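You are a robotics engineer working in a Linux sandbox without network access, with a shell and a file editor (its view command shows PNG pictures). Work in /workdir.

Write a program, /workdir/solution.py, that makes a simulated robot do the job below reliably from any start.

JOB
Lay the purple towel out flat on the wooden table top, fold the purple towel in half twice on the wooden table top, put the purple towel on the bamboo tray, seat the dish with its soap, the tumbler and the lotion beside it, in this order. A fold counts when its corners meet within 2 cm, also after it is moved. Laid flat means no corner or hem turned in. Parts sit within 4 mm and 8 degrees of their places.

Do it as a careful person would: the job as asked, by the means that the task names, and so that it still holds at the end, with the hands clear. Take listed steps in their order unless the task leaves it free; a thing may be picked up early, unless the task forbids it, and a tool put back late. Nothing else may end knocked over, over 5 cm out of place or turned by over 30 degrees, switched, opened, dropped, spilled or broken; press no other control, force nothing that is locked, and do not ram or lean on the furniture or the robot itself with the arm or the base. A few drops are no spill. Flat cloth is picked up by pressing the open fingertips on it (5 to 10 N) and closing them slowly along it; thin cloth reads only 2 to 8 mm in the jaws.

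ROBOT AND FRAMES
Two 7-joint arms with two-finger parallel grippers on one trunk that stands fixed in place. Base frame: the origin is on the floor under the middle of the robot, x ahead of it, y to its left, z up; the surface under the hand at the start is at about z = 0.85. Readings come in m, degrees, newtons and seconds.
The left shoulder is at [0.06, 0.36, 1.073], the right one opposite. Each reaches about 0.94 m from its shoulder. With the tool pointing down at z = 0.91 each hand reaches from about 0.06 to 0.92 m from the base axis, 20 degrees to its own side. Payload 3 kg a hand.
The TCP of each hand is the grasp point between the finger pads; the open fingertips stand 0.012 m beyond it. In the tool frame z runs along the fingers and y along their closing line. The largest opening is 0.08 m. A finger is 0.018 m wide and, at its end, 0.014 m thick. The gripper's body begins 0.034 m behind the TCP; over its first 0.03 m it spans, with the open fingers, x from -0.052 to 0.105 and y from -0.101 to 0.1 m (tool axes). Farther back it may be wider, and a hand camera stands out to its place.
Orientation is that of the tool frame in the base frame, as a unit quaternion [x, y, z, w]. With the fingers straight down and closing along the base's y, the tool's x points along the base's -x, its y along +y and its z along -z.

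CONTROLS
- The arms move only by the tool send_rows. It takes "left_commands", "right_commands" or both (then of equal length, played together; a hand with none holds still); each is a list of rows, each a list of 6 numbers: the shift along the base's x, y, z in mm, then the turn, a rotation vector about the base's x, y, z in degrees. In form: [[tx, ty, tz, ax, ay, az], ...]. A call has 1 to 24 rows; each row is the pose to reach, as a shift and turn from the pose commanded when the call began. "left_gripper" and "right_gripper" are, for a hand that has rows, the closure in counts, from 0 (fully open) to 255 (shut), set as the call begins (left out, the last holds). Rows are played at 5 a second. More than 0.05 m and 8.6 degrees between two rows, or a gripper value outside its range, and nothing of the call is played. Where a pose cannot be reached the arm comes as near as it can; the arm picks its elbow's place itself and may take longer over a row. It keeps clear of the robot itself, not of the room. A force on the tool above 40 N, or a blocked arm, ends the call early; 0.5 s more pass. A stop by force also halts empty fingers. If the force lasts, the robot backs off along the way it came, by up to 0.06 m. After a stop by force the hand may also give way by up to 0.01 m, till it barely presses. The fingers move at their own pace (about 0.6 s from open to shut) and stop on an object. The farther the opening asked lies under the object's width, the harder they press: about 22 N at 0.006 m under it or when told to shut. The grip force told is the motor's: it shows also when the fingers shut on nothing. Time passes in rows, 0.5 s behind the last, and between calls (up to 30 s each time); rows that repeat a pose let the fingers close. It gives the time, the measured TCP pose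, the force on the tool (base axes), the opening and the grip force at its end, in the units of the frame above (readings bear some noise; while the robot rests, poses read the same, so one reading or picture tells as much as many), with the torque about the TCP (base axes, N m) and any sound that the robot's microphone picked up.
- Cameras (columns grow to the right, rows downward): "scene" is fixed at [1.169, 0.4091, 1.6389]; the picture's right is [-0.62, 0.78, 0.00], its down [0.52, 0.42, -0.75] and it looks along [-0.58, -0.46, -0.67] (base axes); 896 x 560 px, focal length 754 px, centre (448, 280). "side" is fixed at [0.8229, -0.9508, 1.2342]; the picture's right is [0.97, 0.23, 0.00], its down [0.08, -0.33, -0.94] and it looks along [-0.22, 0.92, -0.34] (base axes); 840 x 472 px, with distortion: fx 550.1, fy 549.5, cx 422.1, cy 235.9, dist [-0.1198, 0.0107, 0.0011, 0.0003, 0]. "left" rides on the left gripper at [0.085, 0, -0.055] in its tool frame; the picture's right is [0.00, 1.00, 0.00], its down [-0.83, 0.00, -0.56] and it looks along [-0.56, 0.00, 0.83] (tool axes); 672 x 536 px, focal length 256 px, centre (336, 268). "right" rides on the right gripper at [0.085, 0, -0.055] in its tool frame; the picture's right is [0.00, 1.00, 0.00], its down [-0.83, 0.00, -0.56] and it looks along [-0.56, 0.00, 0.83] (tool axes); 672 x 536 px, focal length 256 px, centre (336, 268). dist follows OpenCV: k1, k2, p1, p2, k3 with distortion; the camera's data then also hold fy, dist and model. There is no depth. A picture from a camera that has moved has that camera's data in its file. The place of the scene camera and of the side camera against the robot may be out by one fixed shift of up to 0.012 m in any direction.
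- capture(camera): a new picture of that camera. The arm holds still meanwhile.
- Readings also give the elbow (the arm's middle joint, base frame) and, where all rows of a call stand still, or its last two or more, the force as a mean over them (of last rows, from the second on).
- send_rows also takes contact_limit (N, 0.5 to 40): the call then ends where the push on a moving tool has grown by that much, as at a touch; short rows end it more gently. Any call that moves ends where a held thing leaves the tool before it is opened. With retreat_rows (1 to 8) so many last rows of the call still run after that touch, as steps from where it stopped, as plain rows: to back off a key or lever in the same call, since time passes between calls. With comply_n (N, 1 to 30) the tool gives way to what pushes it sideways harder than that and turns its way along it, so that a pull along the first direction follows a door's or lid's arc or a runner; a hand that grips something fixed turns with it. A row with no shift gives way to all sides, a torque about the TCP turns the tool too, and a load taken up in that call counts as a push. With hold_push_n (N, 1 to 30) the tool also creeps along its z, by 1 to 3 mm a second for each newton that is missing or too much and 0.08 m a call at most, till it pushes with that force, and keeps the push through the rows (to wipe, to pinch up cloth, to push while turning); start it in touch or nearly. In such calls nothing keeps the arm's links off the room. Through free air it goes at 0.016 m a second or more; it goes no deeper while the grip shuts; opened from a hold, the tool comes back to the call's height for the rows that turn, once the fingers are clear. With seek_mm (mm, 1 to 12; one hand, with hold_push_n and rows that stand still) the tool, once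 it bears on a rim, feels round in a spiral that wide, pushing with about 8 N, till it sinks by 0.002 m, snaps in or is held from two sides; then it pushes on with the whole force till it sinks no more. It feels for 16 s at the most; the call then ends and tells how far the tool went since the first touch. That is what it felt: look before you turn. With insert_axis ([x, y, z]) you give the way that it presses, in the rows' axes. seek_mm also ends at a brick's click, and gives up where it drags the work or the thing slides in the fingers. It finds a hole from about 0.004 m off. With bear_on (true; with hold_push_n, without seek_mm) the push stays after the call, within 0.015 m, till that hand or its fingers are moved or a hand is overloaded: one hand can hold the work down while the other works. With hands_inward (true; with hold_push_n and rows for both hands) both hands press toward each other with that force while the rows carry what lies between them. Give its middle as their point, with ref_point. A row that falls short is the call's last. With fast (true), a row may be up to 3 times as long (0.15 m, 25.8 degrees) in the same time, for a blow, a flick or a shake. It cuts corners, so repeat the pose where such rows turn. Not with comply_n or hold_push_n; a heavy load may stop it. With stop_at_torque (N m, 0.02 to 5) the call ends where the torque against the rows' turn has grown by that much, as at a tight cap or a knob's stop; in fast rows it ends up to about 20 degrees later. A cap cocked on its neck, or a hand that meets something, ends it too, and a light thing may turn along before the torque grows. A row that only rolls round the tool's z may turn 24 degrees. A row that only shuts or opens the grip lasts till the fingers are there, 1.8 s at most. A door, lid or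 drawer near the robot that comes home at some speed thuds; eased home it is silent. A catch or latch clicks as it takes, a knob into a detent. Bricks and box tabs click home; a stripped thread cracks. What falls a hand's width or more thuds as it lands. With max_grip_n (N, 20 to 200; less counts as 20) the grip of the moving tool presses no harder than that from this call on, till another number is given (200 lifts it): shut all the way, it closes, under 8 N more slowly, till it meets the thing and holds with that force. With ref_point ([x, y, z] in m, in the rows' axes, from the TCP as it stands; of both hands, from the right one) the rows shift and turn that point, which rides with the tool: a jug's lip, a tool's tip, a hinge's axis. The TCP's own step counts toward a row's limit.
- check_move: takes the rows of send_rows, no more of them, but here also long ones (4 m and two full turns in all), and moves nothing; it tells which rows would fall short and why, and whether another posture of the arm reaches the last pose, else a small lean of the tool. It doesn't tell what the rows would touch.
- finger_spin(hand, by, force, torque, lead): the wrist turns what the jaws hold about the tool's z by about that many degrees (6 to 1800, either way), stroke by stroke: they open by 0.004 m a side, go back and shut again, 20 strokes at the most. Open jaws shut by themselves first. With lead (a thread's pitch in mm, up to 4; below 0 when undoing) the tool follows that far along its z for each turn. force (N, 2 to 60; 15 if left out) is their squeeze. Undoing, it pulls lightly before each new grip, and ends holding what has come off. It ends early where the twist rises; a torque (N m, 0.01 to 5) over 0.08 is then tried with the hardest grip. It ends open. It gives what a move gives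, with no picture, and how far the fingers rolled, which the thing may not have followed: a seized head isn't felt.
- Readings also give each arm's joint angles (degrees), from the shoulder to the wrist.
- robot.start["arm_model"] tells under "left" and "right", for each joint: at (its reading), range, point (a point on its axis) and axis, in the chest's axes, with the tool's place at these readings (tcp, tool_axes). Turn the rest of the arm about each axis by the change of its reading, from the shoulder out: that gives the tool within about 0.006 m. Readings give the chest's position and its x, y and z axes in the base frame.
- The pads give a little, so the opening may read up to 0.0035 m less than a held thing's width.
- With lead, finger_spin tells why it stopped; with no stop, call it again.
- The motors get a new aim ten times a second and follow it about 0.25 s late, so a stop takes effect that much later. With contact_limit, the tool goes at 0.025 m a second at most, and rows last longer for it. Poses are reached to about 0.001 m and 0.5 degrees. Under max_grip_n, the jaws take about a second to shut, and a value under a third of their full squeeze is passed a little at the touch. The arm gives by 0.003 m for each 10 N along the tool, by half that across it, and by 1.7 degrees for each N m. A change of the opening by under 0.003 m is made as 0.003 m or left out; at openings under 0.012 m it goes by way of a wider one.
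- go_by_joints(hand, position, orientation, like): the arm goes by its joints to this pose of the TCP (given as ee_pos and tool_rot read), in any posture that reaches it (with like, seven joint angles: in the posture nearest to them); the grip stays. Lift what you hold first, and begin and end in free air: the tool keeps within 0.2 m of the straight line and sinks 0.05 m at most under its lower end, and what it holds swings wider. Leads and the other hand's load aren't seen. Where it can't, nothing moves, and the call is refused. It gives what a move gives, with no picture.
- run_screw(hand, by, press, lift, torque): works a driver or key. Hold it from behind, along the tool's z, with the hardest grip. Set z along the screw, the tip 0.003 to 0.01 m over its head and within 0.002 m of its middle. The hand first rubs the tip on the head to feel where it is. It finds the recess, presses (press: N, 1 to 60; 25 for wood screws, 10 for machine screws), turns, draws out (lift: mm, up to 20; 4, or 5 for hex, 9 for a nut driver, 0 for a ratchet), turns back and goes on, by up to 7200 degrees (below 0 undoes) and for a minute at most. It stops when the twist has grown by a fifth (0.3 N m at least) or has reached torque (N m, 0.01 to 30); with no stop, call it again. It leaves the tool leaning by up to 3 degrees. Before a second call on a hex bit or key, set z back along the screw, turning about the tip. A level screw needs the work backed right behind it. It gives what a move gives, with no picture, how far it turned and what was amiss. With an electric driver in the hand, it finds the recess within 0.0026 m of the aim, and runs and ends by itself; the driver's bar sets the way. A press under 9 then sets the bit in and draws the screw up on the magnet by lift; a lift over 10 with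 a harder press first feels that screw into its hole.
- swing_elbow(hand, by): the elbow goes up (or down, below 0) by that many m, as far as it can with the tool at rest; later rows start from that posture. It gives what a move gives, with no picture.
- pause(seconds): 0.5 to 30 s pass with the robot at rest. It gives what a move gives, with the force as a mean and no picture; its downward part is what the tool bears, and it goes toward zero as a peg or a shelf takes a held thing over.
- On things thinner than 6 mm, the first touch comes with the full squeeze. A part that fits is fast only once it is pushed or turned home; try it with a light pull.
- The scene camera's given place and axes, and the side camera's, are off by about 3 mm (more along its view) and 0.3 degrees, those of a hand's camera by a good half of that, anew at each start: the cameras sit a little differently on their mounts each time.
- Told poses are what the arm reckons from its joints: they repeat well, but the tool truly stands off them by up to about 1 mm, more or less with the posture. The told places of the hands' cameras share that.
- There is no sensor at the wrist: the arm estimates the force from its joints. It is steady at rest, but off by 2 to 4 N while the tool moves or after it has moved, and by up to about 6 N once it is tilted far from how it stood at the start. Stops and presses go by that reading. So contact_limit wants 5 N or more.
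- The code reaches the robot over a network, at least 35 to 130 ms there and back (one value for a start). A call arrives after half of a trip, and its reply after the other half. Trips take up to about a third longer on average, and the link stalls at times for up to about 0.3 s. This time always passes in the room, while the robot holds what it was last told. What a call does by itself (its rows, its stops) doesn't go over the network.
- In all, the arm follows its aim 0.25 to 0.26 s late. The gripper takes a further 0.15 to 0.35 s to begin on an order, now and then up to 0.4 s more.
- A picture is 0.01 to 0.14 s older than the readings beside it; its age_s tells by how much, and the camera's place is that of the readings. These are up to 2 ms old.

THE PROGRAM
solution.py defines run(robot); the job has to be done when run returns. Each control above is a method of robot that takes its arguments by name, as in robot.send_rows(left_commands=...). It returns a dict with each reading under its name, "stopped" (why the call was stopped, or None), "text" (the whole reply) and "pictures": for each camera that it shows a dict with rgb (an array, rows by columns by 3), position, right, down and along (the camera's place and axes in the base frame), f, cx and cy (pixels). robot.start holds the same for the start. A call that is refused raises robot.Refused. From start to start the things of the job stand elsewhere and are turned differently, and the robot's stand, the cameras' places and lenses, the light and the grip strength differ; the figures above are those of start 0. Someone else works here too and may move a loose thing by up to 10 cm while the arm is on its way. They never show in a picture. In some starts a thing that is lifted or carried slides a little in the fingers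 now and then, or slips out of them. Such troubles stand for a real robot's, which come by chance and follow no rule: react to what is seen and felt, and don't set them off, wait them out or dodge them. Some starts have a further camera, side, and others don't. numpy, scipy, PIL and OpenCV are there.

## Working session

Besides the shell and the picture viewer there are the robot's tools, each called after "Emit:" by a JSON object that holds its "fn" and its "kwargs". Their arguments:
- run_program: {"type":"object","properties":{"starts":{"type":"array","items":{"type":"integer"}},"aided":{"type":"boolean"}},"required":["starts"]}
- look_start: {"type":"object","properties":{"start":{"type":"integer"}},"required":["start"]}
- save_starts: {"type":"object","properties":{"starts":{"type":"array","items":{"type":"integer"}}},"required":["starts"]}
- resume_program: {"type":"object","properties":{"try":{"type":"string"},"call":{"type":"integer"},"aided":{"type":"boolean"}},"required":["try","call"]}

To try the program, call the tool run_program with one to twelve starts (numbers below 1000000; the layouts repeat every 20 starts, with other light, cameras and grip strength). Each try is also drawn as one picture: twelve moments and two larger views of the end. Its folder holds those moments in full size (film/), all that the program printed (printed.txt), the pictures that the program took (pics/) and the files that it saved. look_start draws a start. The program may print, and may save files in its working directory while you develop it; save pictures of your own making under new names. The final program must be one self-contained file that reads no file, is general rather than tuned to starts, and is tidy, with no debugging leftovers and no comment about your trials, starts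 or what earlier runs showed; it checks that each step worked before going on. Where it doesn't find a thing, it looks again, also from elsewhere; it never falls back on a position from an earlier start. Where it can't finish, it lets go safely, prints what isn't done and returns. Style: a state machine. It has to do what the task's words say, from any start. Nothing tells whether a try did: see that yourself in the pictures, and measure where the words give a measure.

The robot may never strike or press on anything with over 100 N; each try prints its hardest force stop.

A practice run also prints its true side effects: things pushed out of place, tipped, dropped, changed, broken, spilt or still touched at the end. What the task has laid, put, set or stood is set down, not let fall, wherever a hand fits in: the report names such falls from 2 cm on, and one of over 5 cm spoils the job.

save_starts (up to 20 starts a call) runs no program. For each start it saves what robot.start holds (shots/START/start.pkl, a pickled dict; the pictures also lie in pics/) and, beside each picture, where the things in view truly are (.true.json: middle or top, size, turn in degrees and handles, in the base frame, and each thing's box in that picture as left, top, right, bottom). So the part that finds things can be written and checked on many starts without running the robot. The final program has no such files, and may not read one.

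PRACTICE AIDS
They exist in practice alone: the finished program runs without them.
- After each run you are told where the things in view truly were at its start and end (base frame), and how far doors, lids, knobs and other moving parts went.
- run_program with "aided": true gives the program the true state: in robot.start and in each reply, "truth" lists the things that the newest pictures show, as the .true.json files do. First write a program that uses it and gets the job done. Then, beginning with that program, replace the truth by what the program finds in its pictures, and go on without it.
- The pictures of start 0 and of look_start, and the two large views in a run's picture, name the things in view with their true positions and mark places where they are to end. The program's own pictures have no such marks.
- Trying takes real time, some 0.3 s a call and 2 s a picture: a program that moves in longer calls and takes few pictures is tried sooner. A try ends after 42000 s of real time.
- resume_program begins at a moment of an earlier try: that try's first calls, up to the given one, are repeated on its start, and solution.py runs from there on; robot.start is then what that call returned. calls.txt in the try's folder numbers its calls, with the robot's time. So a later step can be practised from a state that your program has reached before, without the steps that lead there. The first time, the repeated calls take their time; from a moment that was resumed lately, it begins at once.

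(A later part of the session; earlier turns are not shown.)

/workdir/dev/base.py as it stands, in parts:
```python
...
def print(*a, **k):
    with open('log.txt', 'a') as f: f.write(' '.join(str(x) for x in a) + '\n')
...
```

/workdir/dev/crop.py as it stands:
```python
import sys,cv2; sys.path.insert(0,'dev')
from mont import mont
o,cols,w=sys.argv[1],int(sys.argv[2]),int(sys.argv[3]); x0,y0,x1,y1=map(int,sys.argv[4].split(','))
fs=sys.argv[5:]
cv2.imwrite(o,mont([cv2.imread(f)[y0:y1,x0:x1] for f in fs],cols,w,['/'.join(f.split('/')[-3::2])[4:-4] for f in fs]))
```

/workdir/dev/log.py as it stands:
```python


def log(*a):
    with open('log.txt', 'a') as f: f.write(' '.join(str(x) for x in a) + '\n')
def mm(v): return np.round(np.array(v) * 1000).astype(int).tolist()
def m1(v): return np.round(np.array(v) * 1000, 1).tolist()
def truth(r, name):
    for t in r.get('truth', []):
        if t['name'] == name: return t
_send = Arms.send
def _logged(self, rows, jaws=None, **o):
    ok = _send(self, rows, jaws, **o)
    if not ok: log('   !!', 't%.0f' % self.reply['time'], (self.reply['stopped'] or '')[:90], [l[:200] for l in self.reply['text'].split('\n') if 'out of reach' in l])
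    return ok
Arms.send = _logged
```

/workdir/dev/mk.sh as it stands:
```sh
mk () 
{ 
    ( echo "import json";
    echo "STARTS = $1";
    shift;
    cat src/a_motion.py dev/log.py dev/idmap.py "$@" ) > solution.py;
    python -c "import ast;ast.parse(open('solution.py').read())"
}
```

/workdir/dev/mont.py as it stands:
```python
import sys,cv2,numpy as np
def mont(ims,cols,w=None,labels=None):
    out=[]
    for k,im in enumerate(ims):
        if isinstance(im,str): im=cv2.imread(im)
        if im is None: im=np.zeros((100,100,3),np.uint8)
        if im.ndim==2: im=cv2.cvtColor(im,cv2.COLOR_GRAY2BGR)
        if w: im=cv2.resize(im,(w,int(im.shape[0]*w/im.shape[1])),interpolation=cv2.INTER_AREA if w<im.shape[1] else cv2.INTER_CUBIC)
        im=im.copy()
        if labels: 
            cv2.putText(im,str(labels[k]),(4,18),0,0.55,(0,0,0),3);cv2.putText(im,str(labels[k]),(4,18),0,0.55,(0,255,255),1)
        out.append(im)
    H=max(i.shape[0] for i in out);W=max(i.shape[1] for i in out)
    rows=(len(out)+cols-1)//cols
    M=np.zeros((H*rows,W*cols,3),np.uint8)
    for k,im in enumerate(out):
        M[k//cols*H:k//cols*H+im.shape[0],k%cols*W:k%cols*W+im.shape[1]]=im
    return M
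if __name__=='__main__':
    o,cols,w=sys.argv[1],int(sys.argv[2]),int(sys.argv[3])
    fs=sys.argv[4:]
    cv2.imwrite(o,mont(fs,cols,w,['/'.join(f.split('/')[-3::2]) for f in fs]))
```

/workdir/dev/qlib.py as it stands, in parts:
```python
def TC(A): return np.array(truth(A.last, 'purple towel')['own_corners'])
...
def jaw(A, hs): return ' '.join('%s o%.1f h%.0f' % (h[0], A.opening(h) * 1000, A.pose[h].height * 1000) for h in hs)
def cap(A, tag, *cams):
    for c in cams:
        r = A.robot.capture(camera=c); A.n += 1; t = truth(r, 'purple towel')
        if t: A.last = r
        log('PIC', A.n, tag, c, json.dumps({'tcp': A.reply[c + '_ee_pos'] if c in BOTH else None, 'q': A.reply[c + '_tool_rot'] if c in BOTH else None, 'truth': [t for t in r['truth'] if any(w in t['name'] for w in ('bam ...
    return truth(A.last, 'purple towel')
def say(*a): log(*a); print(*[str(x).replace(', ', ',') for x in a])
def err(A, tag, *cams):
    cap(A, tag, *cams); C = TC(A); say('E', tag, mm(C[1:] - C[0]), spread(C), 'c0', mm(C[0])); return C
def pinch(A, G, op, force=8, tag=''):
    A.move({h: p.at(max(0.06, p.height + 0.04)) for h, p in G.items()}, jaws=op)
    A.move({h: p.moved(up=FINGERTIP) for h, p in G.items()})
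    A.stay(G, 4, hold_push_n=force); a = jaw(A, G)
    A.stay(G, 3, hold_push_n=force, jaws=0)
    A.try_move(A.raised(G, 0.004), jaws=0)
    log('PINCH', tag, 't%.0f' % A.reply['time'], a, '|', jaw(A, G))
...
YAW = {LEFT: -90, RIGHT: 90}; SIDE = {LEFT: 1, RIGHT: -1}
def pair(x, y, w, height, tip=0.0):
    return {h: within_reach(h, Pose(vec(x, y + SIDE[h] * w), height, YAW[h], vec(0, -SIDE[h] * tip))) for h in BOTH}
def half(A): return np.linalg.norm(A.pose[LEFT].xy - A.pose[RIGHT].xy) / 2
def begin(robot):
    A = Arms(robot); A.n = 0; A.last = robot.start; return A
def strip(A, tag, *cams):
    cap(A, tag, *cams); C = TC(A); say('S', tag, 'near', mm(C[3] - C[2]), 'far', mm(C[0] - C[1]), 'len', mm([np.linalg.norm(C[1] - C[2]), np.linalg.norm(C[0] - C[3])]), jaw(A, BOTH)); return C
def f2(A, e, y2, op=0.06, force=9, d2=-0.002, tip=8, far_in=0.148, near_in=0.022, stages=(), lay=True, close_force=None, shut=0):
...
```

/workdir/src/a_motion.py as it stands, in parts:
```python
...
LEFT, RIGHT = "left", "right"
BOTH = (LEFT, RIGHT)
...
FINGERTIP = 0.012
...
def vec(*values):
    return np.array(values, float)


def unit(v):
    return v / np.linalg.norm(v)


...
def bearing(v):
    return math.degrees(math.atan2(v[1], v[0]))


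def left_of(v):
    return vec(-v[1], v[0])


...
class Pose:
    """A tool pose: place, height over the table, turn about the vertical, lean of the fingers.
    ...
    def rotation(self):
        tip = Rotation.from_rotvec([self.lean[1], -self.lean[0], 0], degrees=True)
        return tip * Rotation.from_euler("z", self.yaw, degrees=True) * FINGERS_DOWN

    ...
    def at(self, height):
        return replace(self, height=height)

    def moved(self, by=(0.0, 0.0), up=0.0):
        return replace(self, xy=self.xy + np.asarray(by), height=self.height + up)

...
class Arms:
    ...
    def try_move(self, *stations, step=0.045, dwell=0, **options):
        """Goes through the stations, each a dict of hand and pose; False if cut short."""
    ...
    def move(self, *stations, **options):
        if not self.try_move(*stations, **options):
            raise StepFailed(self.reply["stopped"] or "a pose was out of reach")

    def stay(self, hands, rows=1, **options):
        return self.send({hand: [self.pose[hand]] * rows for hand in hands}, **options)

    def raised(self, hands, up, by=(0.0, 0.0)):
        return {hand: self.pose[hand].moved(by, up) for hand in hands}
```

View /workdir/pics/m.png

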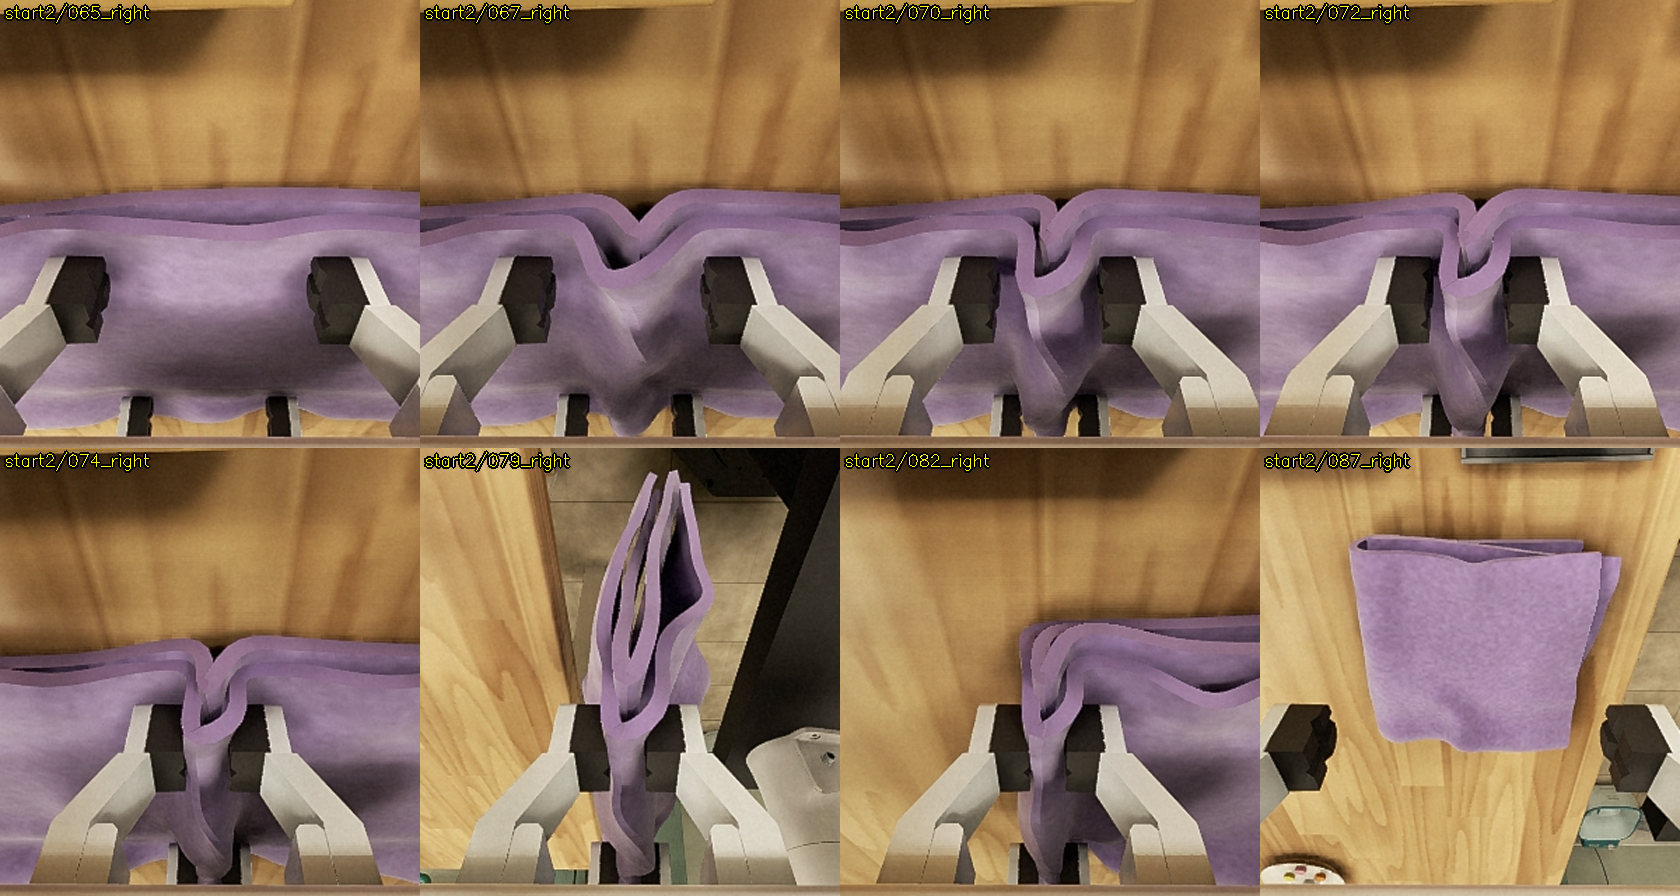

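```bash
cd /workdir; cat > dev/r.py <<'EOF'
def run(robot):
    A = begin(robot); e, y2 = 0.385, -0.065
    A.move({LEFT: Pose(vec(e + 0.15, y2 + 0.25), 0.15, -90)})
    C = err(A, 'start', RIGHT); c = C[0, :2].copy()
    for over in (0.0, 0.006, 0.012):
        p = Pose(vec(c[0] - 0.045, c[1] + 0.022), 0.0135, 90)
        A.move({RIGHT: p.at(0.05)}, jaws=0); A.move({RIGHT: p})
        A.move({RIGHT: p.moved((0.045 - 0.014 - 0.002 + over, 0))}, step=0.008); err(A, 'pushed %g' % over, RIGHT)
        A.move({RIGHT: p}, step=0.015); err(A, 'left', RIGHT)
EOF
source dev/mk.sh; mk "[]" dev/qlib.py dev/r.py
```

```text
(no output)
```

Emit:
{"fn": "resume_program", "kwargs": {"try": "012_start2", "call": 63, "aided": true}}

```text
start 2: the program ran to its end; ended at 107 s after 20 calls; force stops 0; side effects: none; picture: runs/015_start2/film.png
truly, at the start (base frame, m): purple towel middle [0.507, 0.228, 0.862], its own corners [[0.495, 0.086, 0.853], [0.501, 0.082, 0.871], [0.569, 0.357, 0.877], [0.498, 0.378, 0.853]], 31% lying open; wooden table top top [0.785, -0.3, 0.85], turned -90.0 degrees; bamboo tray top [0.665, -0.316, 0.856], turned -90.0 degrees; ribbed soap dish middle [0.46, -0.247, 0.864], turned 1.0 degrees; guest soap middle [0.462, -0.351, 0.867], turned -54.0 degrees; teal tumbler middle [0.447, -0.441, 0.894], turned 179.0 degrees; guest lotion bottle middle [0.465, -0.499, 0.894], turned -89.0 degrees; guest goods tray middle [0.462, -0.359, 0.854], turned -89.0 degrees; worn brush head middle [0.898, 0.0, 1.043], turned -90.0 degrees; bamboo guest tray middle [0.665, -0.37, 0.863], turned -90.0 degrees; toothbrush button middle [0.885, 0.0, 0.95], slid to -0.0 (shut 0.0, open 0.003); foundation brush middle [0.81, 0.157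, 0.857], turned 87.0 degrees; electric toothbrush middle [0.9, 0.0, 0.925], turned -90.0 degrees; powder brush middle [0.85, 0.157, 0.86], turned 94.0 degrees; new brush head middle [0.862, -0.05, 0.892], turned 90.0 degrees; pink tablet middle [0.73, 0.314, 0.857], turned 90.0 degrees
truly, at the end (base frame, m): purple towel middle [0.503, -0.061, 0.862], its own corners [[0.442, -0.149, 0.853], [0.43, -0.13, 0.857], [0.428, -0.139, 0.861], [0.441, -0.152, 0.868]], 28% lying open; wooden table top top [0.785, -0.3, 0.85], turned -90.0 degrees; bamboo tray top [0.665, -0.316, 0.856], turned -90.0 degrees; ribbed soap dish middle [0.46, -0.247, 0.864], turned 1.0 degrees; guest soap middle [0.462, -0.351, 0.867], turned -54.0 degrees; teal tumbler middle [0.447, -0.441, 0.894], turned 179.0 degrees; guest lotion bottle middle [0.465, -0.499, 0.894], turned -89.0 degrees; guest goods tray middle [0.462, -0.359, 0.854], turned -89.0 degrees; orange tablet middle [0.709, 0.335, 0.857], turned 90.0 degrees; pink tablet middle [0.73, 0.314, 0.857], turned 90.0 degrees; tablet dish middle [0.73, 0.335, 0.857], turned 90.0 degrees; white tablet middle [0.73, 0.356, 0.857], turned 90.0 degrees; yellow tablet middle [0.751, 0.335, 0.857], turned 90.0 degrees; foundation brush middle [0.81, 0.157, 0.857], turned 87.0 degrees; powder brush middle [0.85, 0.157, 0.86], turned 94.0 degrees; bamboo guest tray middle [0.665, -0.37, 0.863], turned -90.0 degrees
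truly, parts that move: toothbrush button slides from 0 (shut) to 3 (open) mm: -0 at the start, -0 to -0 on the way, -0 at the end
E start [[-15,16,4],[-21,7,7],[-4,-2,14]] 22 c0 [432,-146,853]
E pushed 0 [[-3,17,4],[-4,8,8],[2,-1,24]] 19 c0 [436,-147,853]
E left [[-12,18,4],[-15,9,7],[-3,-2,15]] 22 c0 [433,-147,853]
E pushed 0.006 [[-2,18,4],[-3,10,8],[3,-1,24]] 20 c0 [441,-147,853]
E left [[-11,19,4],[-14,10,8],[-2,-2,15]] 23 c0 [437,-148,853]
E pushed 0.012 [[-2,18,4],[-3,10,8],[3,-1,24]] 20 c0 [446,-148,853]
E left [[-12,19,4],[-14,10,8],[-1,-3,15]] 25 c0 [442,-149,853]
```

```bash
cd /workdir; python dev/crop.py pics/m.png 3 500 136,100,536,440 $(ls runs/015_start2/pics/*_right.png | tail -6)
```

```text
(no output)
```

View /workdir/pics/m.png

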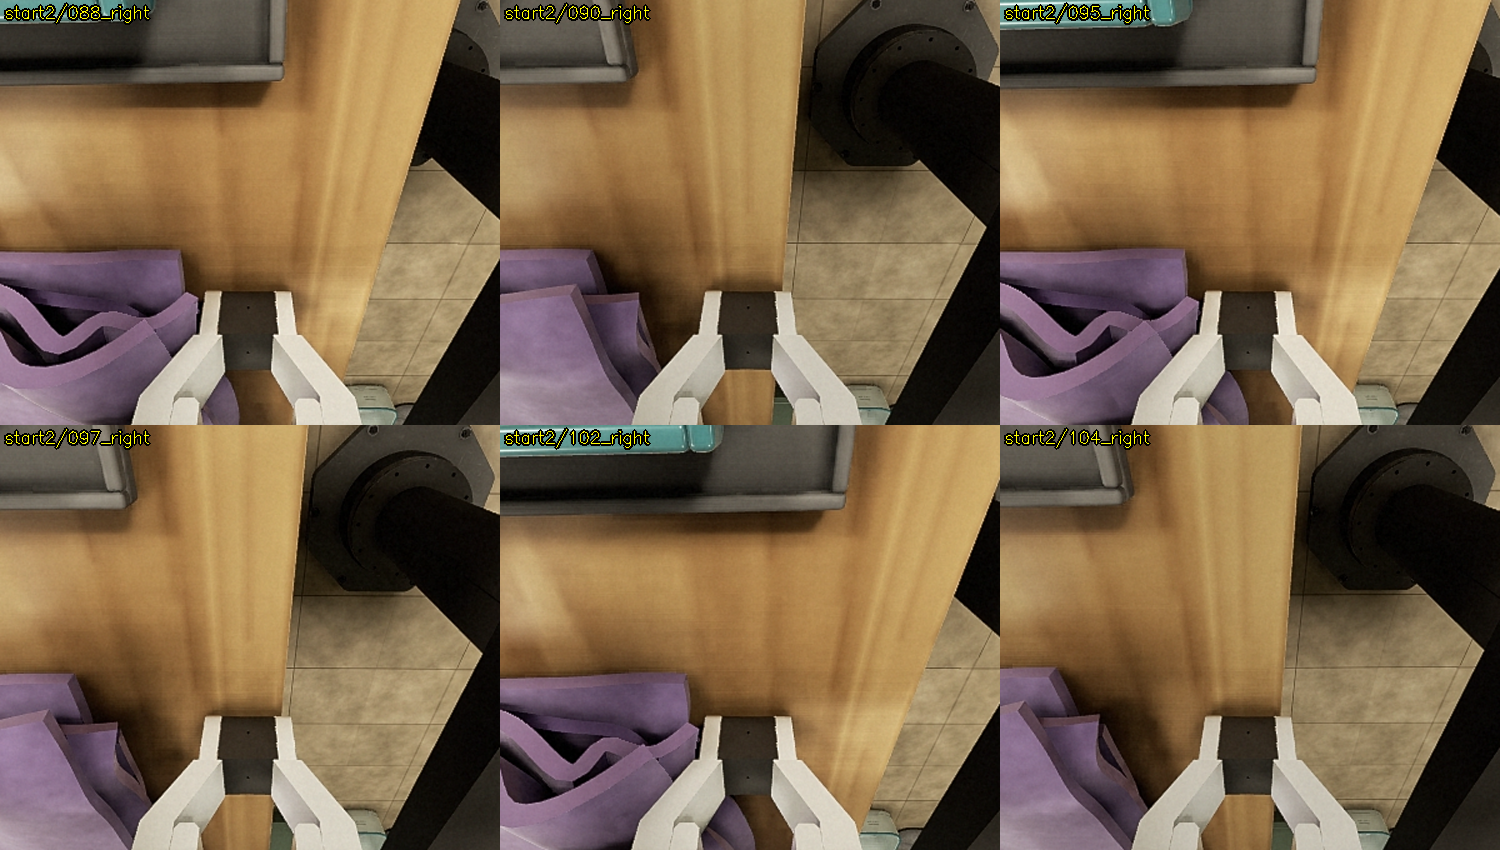

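```bash
cd /workdir
cat > dev/r.py <<'EOF'
def run(robot):
    A = begin(robot); e, yc = 0.385, 0.0
    C = strip(A, 'start', RIGHT); t = truth(A.last, 'purple towel'); cx = np.mean(sorted(c[0] for c in t['corners'])[2:]); say('crease', mm(cx), mm(C[2]), t['top_z'])
    for tipz in (0.016, 0.013, 0.010):
        P = pair(cx - 0.024, yc, 0.11, tipz + FINGERTIP)
        A.move({h: p.at(0.06) for h, p in P.items()}, jaws=0); A.move(P, step=0.01)
        A.move({h: p.moved((0.014, 0)) for h, p in P.items()}, step=0.004); strip(A, 'stroked %g' % tipz, RIGHT)
        A.move(A.raised(BOTH, 0.03)); C = strip(A, 'up', RIGHT); t = truth(A.last, 'purple towel'); cx = np.mean(sorted(c[0] for c in t['corners'])[2:]); say('crease', mm(cx), mm(C[2]), t['top_z'])
EOF
source dev/mk.sh; mk "[]" dev/qlib.py dev/r.py; sed -n 36,41p runs/012_start2/calls.txt
```

```text
36 50.5 s send_rows
37 53.0 s send_rows
38 54.0 s send_rows
39 55.4 s send_rows
40 55.5 s capture
41 55.7 s capture
```

Emit:
{"fn": "resume_program", "kwargs": {"try": "012_start2", "call": 39, "aided": true}}

```text
start 2: the program ran to its end; ended at 72 s after 19 calls; force stops 0; side effects: none; picture: runs/016_start2/film.png
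truly, at the start (base frame, m): purple towel middle [0.507, 0.228, 0.862], its own corners [[0.495, 0.086, 0.853], [0.501, 0.082, 0.871], [0.569, 0.357, 0.877], [0.498, 0.378, 0.853]], 31% lying open; wooden table top top [0.785, -0.3, 0.85], turned -90.0 degrees; bamboo tray top [0.665, -0.316, 0.856], turned -90.0 degrees; ribbed soap dish middle [0.46, -0.247, 0.864], turned 1.0 degrees; guest soap middle [0.462, -0.351, 0.867], turned -54.0 degrees; teal tumbler middle [0.447, -0.441, 0.894], turned 179.0 degrees; guest lotion bottle middle [0.465, -0.499, 0.894], turned -89.0 degrees; guest goods tray middle [0.462, -0.359, 0.854], turned -89.0 degrees; worn brush head middle [0.898, 0.0, 1.043], turned -90.0 degrees; bamboo guest tray middle [0.665, -0.37, 0.863], turned -90.0 degrees; toothbrush button middle [0.885, 0.0, 0.95], slid to -0.0 (shut 0.0, open 0.003); foundation brush middle [0.81, 0.157, 0.857], turned 87.0 degrees; electric toothbrush middle [0.9, 0.0, 0.925], turned -90.0 degrees; powder brush middle [0.85, 0.157, 0.86], turned 94.0 degrees; new brush head middle [0.862, -0.05, 0.892], turned 90.0 degrees; pink tablet middle [0.73, 0.314, 0.857], turned 90.0 degrees
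truly, at the end (base frame, m): purple towel middle [0.518, 0.001, 0.856], its own corners [[0.436, -0.156, 0.858], [0.443, -0.153, 0.853], [0.431, 0.145, 0.853], [0.427, 0.141, 0.859]], 52% lying open; wooden table top top [0.785, -0.3, 0.85], turned -90.0 degrees; bamboo tray top [0.665, -0.316, 0.856], turned -90.0 degrees; ribbed soap dish middle [0.46, -0.247, 0.864], turned 1.0 degrees; guest soap middle [0.462, -0.351, 0.867], turned -54.0 degrees; teal tumbler middle [0.447, -0.441, 0.894], turned 179.0 degrees; guest lotion bottle middle [0.465, -0.499, 0.894], turned -89.0 degrees; foundation brush middle [0.81, 0.157, 0.857], turned 87.0 degrees; pink tablet middle [0.73, 0.314, 0.857], turned 90.0 degrees; orange tablet middle [0.709, 0.335, 0.857], turned 90.0 degrees; powder brush middle [0.85, 0.157, 0.86], turned 94.0 degrees; tablet dish middle [0.73, 0.335, 0.857], turned 90.0 degrees; new brush head middle [0.862, -0.05, 0.892], turned 90.0 degrees; bamboo guest tray middle [0.665, -0.37, 0.863], turned -90.0 degrees; yellow tablet middle [0.751, 0.335, 0.857], turned 90.0 degrees; guest goods tray middle [0.462, -0.359, 0.854], turned -89.0 degrees
truly, parts that move: toothbrush button slides from 0 (shut) to 3 (open) mm: -0 at the start, -0 to -0 on the way, -0 at the end
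S start near [-3,-4,6] far [-8,-3,5] len [291,290] l o80.0 h160 r o80.0 h160
crease 596 [424,144,853] 0.875
S stroked 0.016 near [-3,-4,6] far [-8,-3,5] len [291,290] l o0.0 h29 r o0.0 h28
S up near [-3,-4,6] far [-8,-3,5] len [291,290] l o0.0 h57 r o0.0 h58
crease 597 [424,144,853] 0.874
S stroked 0.013 near [-3,-4,6] far [-8,-3,5] len [291,290] l o0.0 h25 r o0.0 h25
S up near [-3,-4,6] far [-8,-3,5] len [291,290] l o0.0 h54 r o0.0 h55
crease 599 [424,144,853] 0.865
S stroked 0.01 near [-3,-4,6] far [-7,-3,5] len [298,297] l o0.0 h22 r o0.0 h23
S up near [-4,-4,6] far [-7,-3,5] len [298,297] l o0.0 h51 r o0.0 h52
crease 610 [431,145,853] 0.865
```

```bash
cd /workdir; python dev/crop.py pics/m.png 3 500 136,100,536,440 $(ls runs/016_start2/pics/*_right.png | tail -6)
```

```text
(no output)
```

View /workdir/pics/m.png

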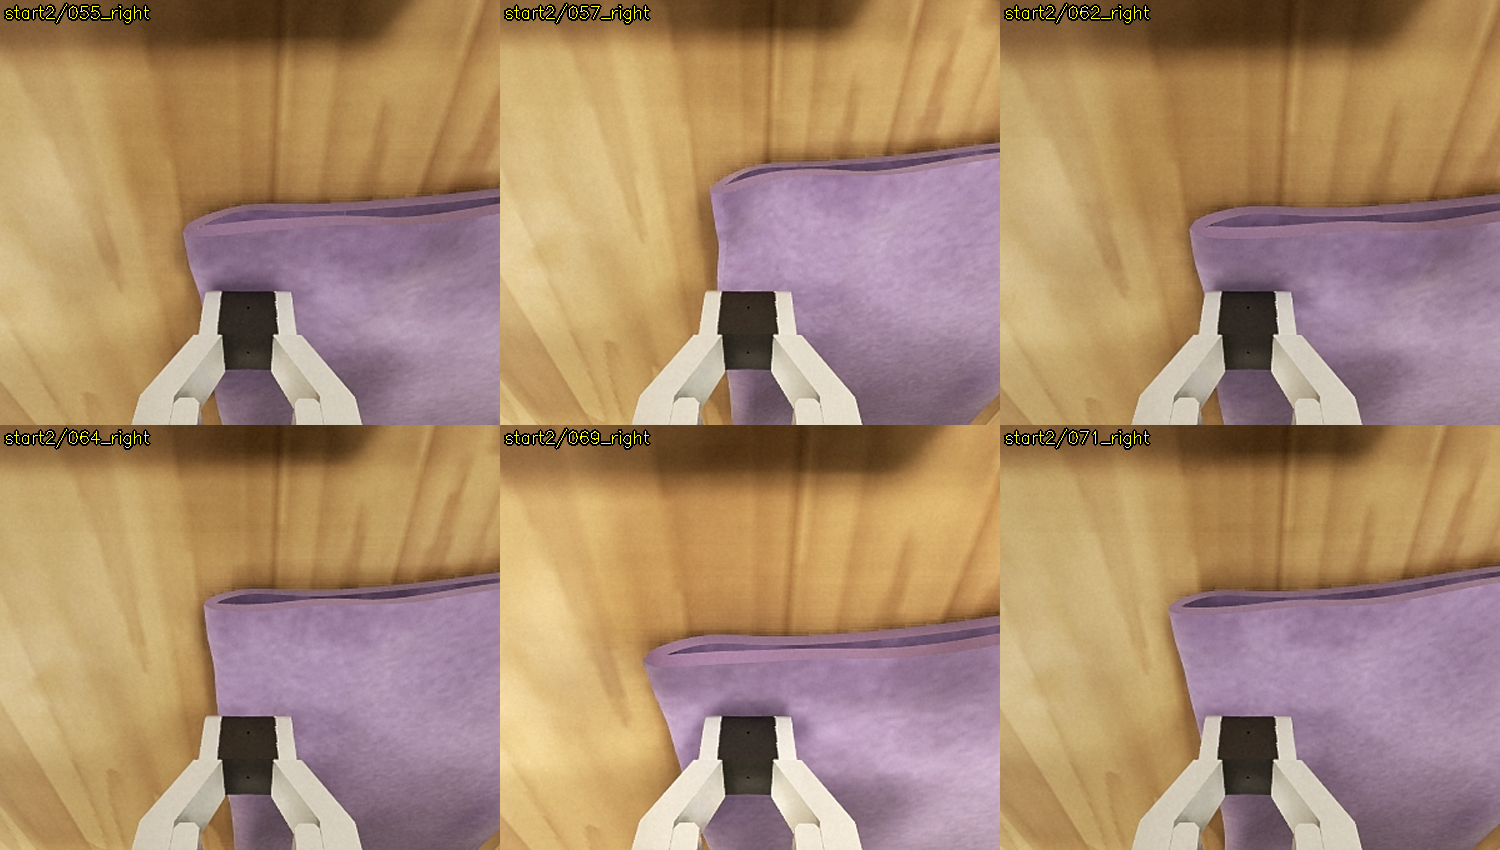

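```bash
cd /workdir
cat > dev/r.py <<'EOF'
def run(robot):
    A = begin(robot); e, y2 = 0.385, -0.065
    A.move({LEFT: Pose(vec(e + 0.15, y2 + 0.25), 0.15, -90)})
    C = err(A, 'start', RIGHT); c = C[0, :2].copy()
    p = Pose(vec(C[3, 0] - 0.016, c[1] + 0.035), 0.024, 90)
    A.move({RIGHT: p.at(0.05)}, jaws=0); A.move({RIGHT: p}); A.stay([RIGHT], 3, hold_push_n=4); err(A, 'pressed %s' % jaw(A, [RIGHT]), RIGHT)
    for i in range(2):
        A.try_move(A.raised([RIGHT], 0, (0.0, -0.008)), step=0.003, hold_push_n=4); err(A, 'slid', RIGHT)
    A.try_move(A.raised([RIGHT], 0, (0.006, 0)), step=0.003, hold_push_n=4); err(A, 'slid x', RIGHT)
    A.move(A.raised([RIGHT], 0.03, (-0.003, 0))); err(A, 'up', RIGHT)
    A.move({RIGHT: Pose(c + [0.02, 0.06], 0.1, 90)}, jaws=0.08); err(A, 'look', RIGHT)
EOF
source dev/mk.sh; mk "[]" dev/qlib.py dev/r.py
```

```text
(no output)
```

Emit:
{"fn": "resume_program", "kwargs": {"try": "012_start2", "call": 63, "aided": true}}

```text
start 2: the program ran to its end; ended at 103 s after 16 calls; force stops 0; side effects: none; picture: runs/017_start2/film.png
truly, at the start (base frame, m): purple towel middle [0.507, 0.228, 0.862], its own corners [[0.495, 0.086, 0.853], [0.501, 0.082, 0.871], [0.569, 0.357, 0.877], [0.498, 0.378, 0.853]], 31% lying open; wooden table top top [0.785, -0.3, 0.85], turned -90.0 degrees; bamboo tray top [0.665, -0.316, 0.856], turned -90.0 degrees; ribbed soap dish middle [0.46, -0.247, 0.864], turned 1.0 degrees; guest soap middle [0.462, -0.351, 0.867], turned -54.0 degrees; teal tumbler middle [0.447, -0.441, 0.894], turned 179.0 degrees; guest lotion bottle middle [0.465, -0.499, 0.894], turned -89.0 degrees; guest goods tray middle [0.462, -0.359, 0.854], turned -89.0 degrees; worn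 brush head middle [0.898, 0.0, 1.043], turned -90.0 degrees; bamboo guest tray middle [0.665, -0.37, 0.863], turned -90.0 degrees; toothbrush button middle [0.885, 0.0, 0.95], slid to -0.0 (shut 0.0, open 0.003); foundation brush middle [0.81, 0.157, 0.857], turned 87.0 degrees; electric toothbrush middle [0.9, 0.0, 0.925], turned -90.0 degrees; powder brush middle [0.85, 0.157, 0.86], turned 94.0 degrees; new brush head middle [0.862, -0.05, 0.892], turned 90.0 degrees; pink tablet middle [0.73, 0.314, 0.857], turned 90.0 degrees
truly, at the end (base frame, m): purple towel middle [0.494, -0.07, 0.862], its own corners [[0.436, -0.162, 0.853], [0.42, -0.146, 0.857], [0.414, -0.157, 0.86], [0.431, -0.164, 0.867]], 28% lying open; wooden table top top [0.785, -0.3, 0.85], turned -90.0 degrees; bamboo tray top [0.665, -0.316, 0.856], turned -90.0 degrees; ribbed soap dish middle [0.46, -0.247, 0.864], turned 1.0 degrees; guest soap middle [0.462, -0.351, 0.867], turned -54.0 degrees; teal tumbler middle [0.447, -0.441, 0.894], turned 179.0 degrees; guest lotion bottle middle [0.465, -0.499, 0.894], turned -89.0 degrees; orange tablet middle [0.709, 0.335, 0.857], turned 90.0 degrees; pink tablet middle [0.73, 0.314, 0.857], turned 90.0 degrees; tablet dish middle [0.73, 0.335, 0.857], turned 90.0 degrees; guest goods tray middle [0.462, -0.359, 0.854], turned -89.0 degrees; white tablet middle [0.73, 0.356, 0.857], turned 90.0 degrees; yellow tablet middle [0.751, 0.335, 0.857], turned 90.0 degrees; foundation brush middle [0.81, 0.157, 0.857], turned 87.0 degrees; powder brush middle [0.85, 0.157, 0.86], turned 94.0 degrees; bamboo guest tray middle [0.665, -0.37, 0.863], turned -90.0 degrees
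truly, parts that move: toothbrush button slides from 0 (shut) to 3 (open) mm: -0 at the start, -0 to -0 on the way, -0 at the end
E start [[-15,16,4],[-21,7,7],[-4,-2,14]] 22 c0 [432,-146,853]
E pressed r o0.0 h24 [[-14,17,-1],[-21,7,6],[-5,-1,14]] 22 c0 [432,-147,853]
E slid [[-15,16,-1],[-22,6,6],[-5,-2,14]] 23 c0 [433,-154,853]
E slid [[-15,15,-1],[-21,6,6],[-4,-2,13]] 22 c0 [433,-161,853]
E slid x [[-15,16,-1],[-22,6,6],[-5,-2,13]] 23 c0 [438,-162,853]
E up [[-16,16,4],[-22,5,7],[-5,-2,14]] 23 c0 [436,-162,853]
E look [[-16,16,4],[-22,5,7],[-5,-2,14]] 23 c0 [436,-162,853]
```

```bash
cd /workdir; python dev/crop.py pics/m.png 3 500 136,100,536,440 $(ls runs/017_start2/pics/*_right.png | tail -6)
```

```text
(no output)
```

View /workdir/pics/m.png

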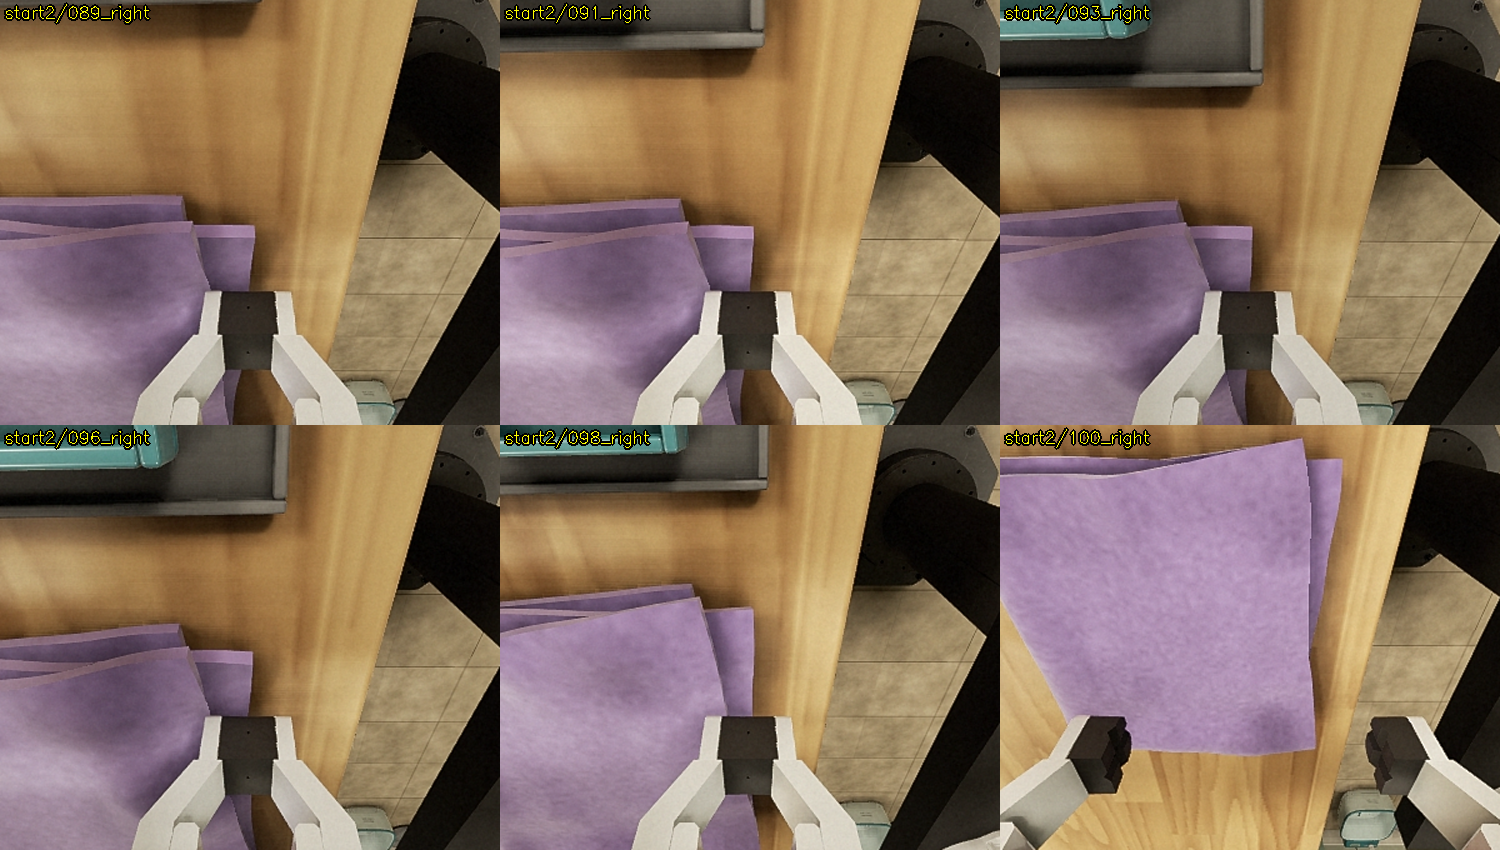

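```bash
cd /workdir
sed -n 22,30p runs/012_start2/calls.txt
cat >> dev/qlib.py <<'EOF'
def f1(A, e, yc, op=0.045, d1=0.001, force=8):
    cap(A, 'F', LEFT); C = TC(A)
    ml, mr = (C[2] + C[3])[:2] / 2, (C[0] + C[1])[:2] / 2; u = unit(ml - mr); n = left_of(u); a = bearing(u) - 90
    pinch(A, {LEFT: Pose(ml - u * 0.023 + n * d1, 0.004, a - 90), RIGHT: Pose(mr + u * 0.023 + n * d1, 0.004, a + 90)}, op, force, tag='F1'); w = half(A); h = 0.1825 - op / 2
    A.move(A.raised(BOTH, 0.12), pair(e + 0.12, yc, w, 0.21), pair(e - 0.05, yc, w, 0.21), step=0.035)
    A.move(pair(e - 0.05, yc, w, h), step=0.025, dwell=1); strip(A, 'HANG1', RIGHT)
    A.move(pair(e + 0.055, yc, w, h - 0.005), pair(e + 0.055 + h, yc, w, 0.022), step=0.02); strip(A, 'LAID1', RIGHT)
    A.stay(BOTH, jaws=0.06); A.move(A.raised(BOTH, 0.07, (0.01, 0)))
    A.move(pair(e + 0.125, yc, 0.1, 0.16), jaws=0.08); return strip(A, 'FOLD1', RIGHT)
def turn(A, e, ty, yc):
    C = TC(A); y2 = ty + 0.235
    cl, cr = (C[2] + C[3])[:2] / 2, (C[0] + C[1])[:2] / 2; u = unit(cl - cr); a = bearing(u) - 90; g = (cl + cr) / 2 - left_of(u) * 0.085
    A.move({LEFT: Pose(g, 0.08, a - 180), RIGHT: Pose(vec(e + 0.1, yc - 0.33), 0.18, 90)}); A.move({LEFT: Pose(g, 0.024, a - 180)}); A.stay([LEFT], 4, hold_push_n=5); z = A.pose[LEFT].height
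    A.try_move({LEFT: Pose(vec(e + 0.185, ty + 0.305), z, -155)}, {LEFT: Pose(vec(e + 0.185, ty + 0.305), z, -115)}, {LEFT: Pose(vec(e + 0.165, y2), z, -88)}, step=0.015, hold_push_n=5)
    A.move(A.raised([LEFT], 0.06))
    A.move(pair(e + 0.165, y2, 0.085, 0.15))
EOF
cat > dev/r.py <<'EOF'
def run(robot):
    A = begin(robot); e, ty, yc = 0.385, -0.3, 0.0
    f1(A, e, yc, 0.08, 0.0065); turn(A, e, ty, yc); f2(A, e, ty + 0.235, op=0.08, d2=0.0)
EOF
source dev/mk.sh; mk "[]" dev/qlib.py dev/r.py
```

```text
22 29.1 s send_rows
23 30.3 s send_rows
24 31.9 s send_rows
25 32.1 s capture
26 32.2 s capture
27 32.4 s capture
28 34.6 s send_rows
29 35.7 s send_rows
30 37.2 s send_rows
```

Emit:
{"fn": "resume_program", "kwargs": {"try": "012_start2", "call": 24, "aided": true}}

```text
start 2: the program ran to its end; ended at 91 s after 37 calls; force stops 0; side effects: none; picture: runs/018_start2/film.png
truly, at the start (base frame, m): purple towel middle [0.507, 0.228, 0.862], its own corners [[0.495, 0.086, 0.853], [0.501, 0.082, 0.871], [0.569, 0.357, 0.877], [0.498, 0.378, 0.853]], 31% lying open; wooden table top top [0.785, -0.3, 0.85], turned -90.0 degrees; bamboo tray top [0.665, -0.316, 0.856], turned -90.0 degrees; ribbed soap dish middle [0.46, -0.247, 0.864], turned 1.0 degrees; guest soap middle [0.462, -0.351, 0.867], turned -54.0 degrees; teal tumbler middle [0.447, -0.441, 0.894], turned 179.0 degrees; guest lotion bottle middle [0.465, -0.499, 0.894], turned -89.0 degrees; guest goods tray middle [0.462, -0.359, 0.854], turned -89.0 degrees; worn brush head middle [0.898, 0.0, 1.043], turned -90.0 degrees; bamboo guest tray middle [0.665, -0.37, 0.863], turned -90.0 degrees; toothbrush button middle [0.885, 0.0, 0.95], slid to -0.0 (shut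 0.0, open 0.003); foundation brush middle [0.81, 0.157, 0.857], turned 87.0 degrees; electric toothbrush middle [0.9, 0.0, 0.925], turned -90.0 degrees; powder brush middle [0.85, 0.157, 0.86], turned 94.0 degrees; new brush head middle [0.862, -0.05, 0.892], turned 90.0 degrees; pink tablet middle [0.73, 0.314, 0.857], turned 90.0 degrees
truly, at the end (base frame, m): purple towel middle [0.515, -0.064, 0.862], its own corners [[0.463, -0.143, 0.853], [0.43, -0.132, 0.854], [0.426, -0.148, 0.853], [0.441, -0.143, 0.866]], 29% lying open; wooden table top top [0.785, -0.3, 0.85], turned -90.0 degrees; bamboo tray top [0.665, -0.316, 0.856], turned -90.0 degrees; ribbed soap dish middle [0.46, -0.247, 0.864], turned 1.0 degrees; guest soap middle [0.462, -0.351, 0.867], turned -54.0 degrees; teal tumbler middle [0.447, -0.441, 0.894], turned 179.0 degrees; guest lotion bottle middle [0.465, -0.499, 0.894], turned -89.0 degrees; guest goods tray middle [0.462, -0.359, 0.854], turned -89.0 degrees; bamboo guest tray middle [0.665, -0.37, 0.863], turned -90.0 degrees; foundation brush middle [0.81, 0.157, 0.857], turned 87.0 degrees; new brush head middle [0.862, -0.05, 0.892], turned 90.0 degrees; worn brush head middle [0.898, 0.0, 1.043], turned -90.0 degrees; pink tablet middle [0.73, 0.314, 0.857], turned 90.0 degrees; powder brush middle [0.85, 0.157, 0.86], turned 94.0 degrees; orange tablet middle [0.709, 0.335, 0.857], turned 90.0 degrees; electric toothbrush middle [0.9, 0.0, 0.925], turned -90.0 degrees
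truly, parts that move: toothbrush button slides from 0 (shut) to 3 (open) mm: -0 at the start, -0 to -0 on the way, -0 at the end
S HANG1 near [-13,-6,15] far [-9,-7,16] len [296,297] l o6.6 h143 r o7.4 h144
S LAID1 near [10,-7,8] far [8,-8,6] len [296,297] l o6.6 h22 r o7.4 h23
S FOLD1 near [11,-6,8] far [8,-8,6] len [288,289] l o79.6 h160 r o80.0 h159
S T0 near [8,9,8] far [8,7,6] len [295,295] l o79.6 h151 r o80.0 h150
S shut near [11,11,8] far [6,5,6] len [225,220] l o14.8 h20 r o10.1 h19
grip 20.8 19.8
S HANG2 near [-3,8,21] far [6,-5,9] len [26,35] l o14.0 h129 r o10.1 h128
E LAID2 [[-34,8,1],[-37,-8,0],[-20,-2,13]] 38 c0 [493,-148,853]
E FOLD2 [[-33,11,1],[-37,-5,0],[-22,0,13]] 37 c0 [463,-143,853]
```

```bash
cd /workdir; python dev/crop.py pics/m.png 4 420 136,60,536,440 $(ls runs/018_start2/pics/*_right.png | tail -7)
```

```text
(no output)
```

View /workdir/pics/m.png

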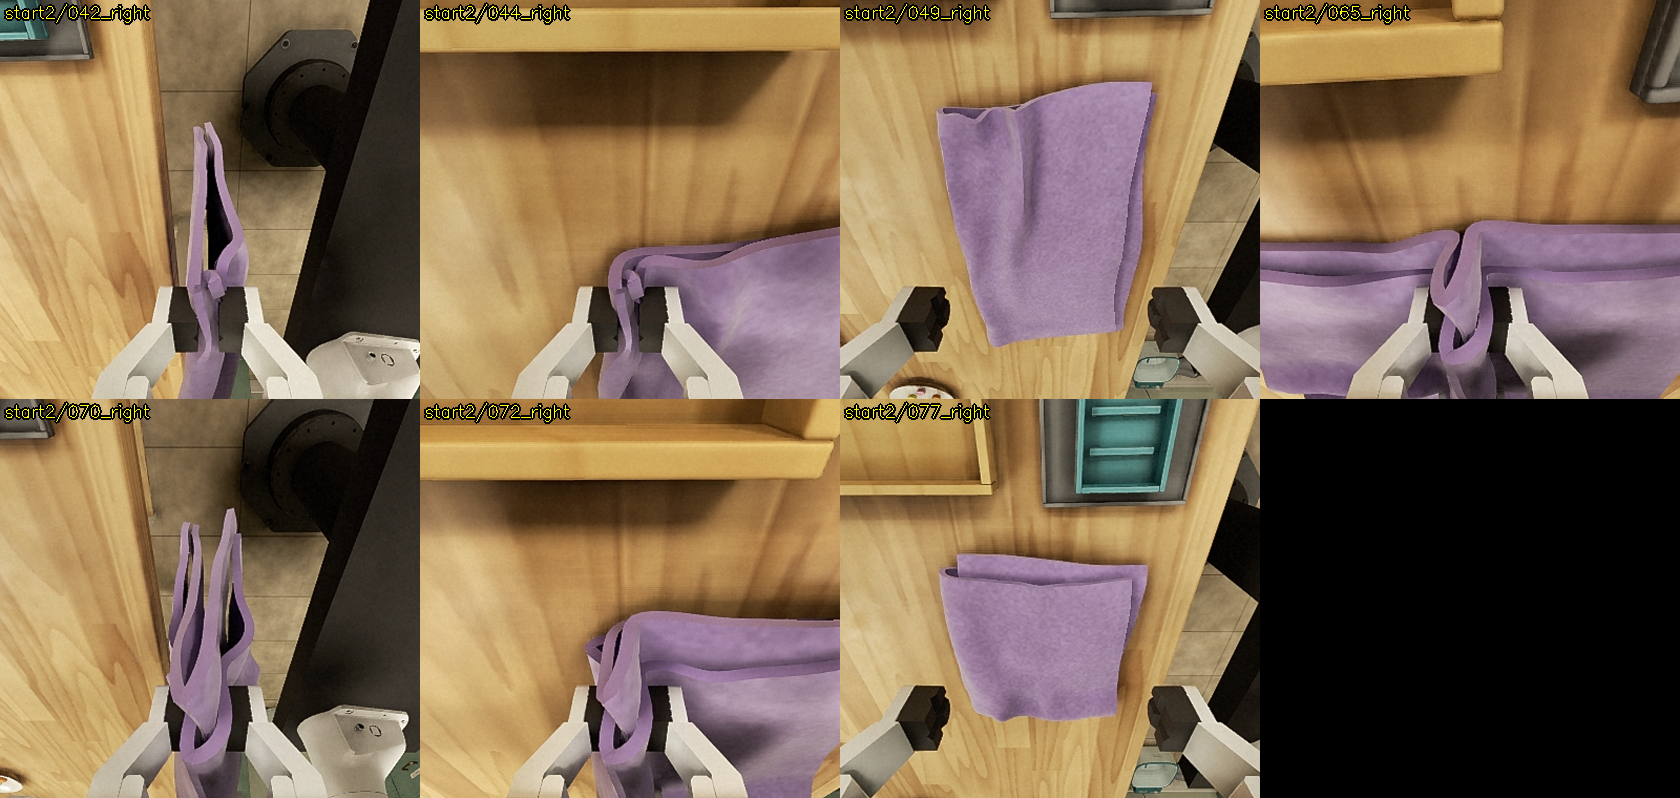

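```bash
cd /workdir
cat > dev/r.py <<'EOF'
def rows_for(A, stations):
    o = {}
    for h in BOTH:
        now = A.pose[h]
        o[h + '_commands'] = [[*((s[h].point - now.point) * 1000).tolist(), *(s[h].rotation * now.rotation.inv()).as_rotvec(degrees=True).tolist()] for s in stations]
    return o
def clampers(x, y, w, height, lean, tip):
    return {h: Pose(vec(x, y + SIDE[h] * w), height, YAW[h], vec(lean, -SIDE[h] * tip)) for h in BOTH}
def run(robot):
    A = begin(robot)
    T = truth(robot.start, 'wooden table top')['top']; e = T[0] - 0.4; ty = T[1]; y2 = ty + 0.235
    A.move(pair(e + 0.1, y2, 0.15, 0.2)); A.move(pair(e + 0.05, y2, 0.07, 0.18, 8))
    for lean in (50, 70, 90):
        st = [clampers(e + 0.02, y2, 0.068, 0.15, lean / 2, 8), clampers(e - 0.03, y2, 0.068, 0.1, lean, 8), clampers(e - 0.04, y2, 0.068, 0.01, lean, 8), clampers(e - 0.015, y2, 0.068, 0.005, lean, 8)]
        r = robot.check_move(**rows_for(A, st)); print(lean, r['text'][:330].replace('\n', ' | '))
    ok = A.try_move(clampers(e - 0.01, y2, 0.068, 0.16, 45, 8), clampers(e - 0.04, y2, 0.068, 0.1, 85, 8), clampers(e - 0.04, y2, 0.068, 0.02, 85, 8))
    print(ok, mm(A.pose[LEFT].point), np.round(A.pose[LEFT].lean), np.round(A.reply['left_joint angles']), np.round(A.reply['right_joint angles']))
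    cap(A, 'EDGE', 'scene', LEFT, RIGHT)
EOF
source dev/mk.sh; mk "[]" dev/qlib.py dev/r.py
```

```text
(no output)
```

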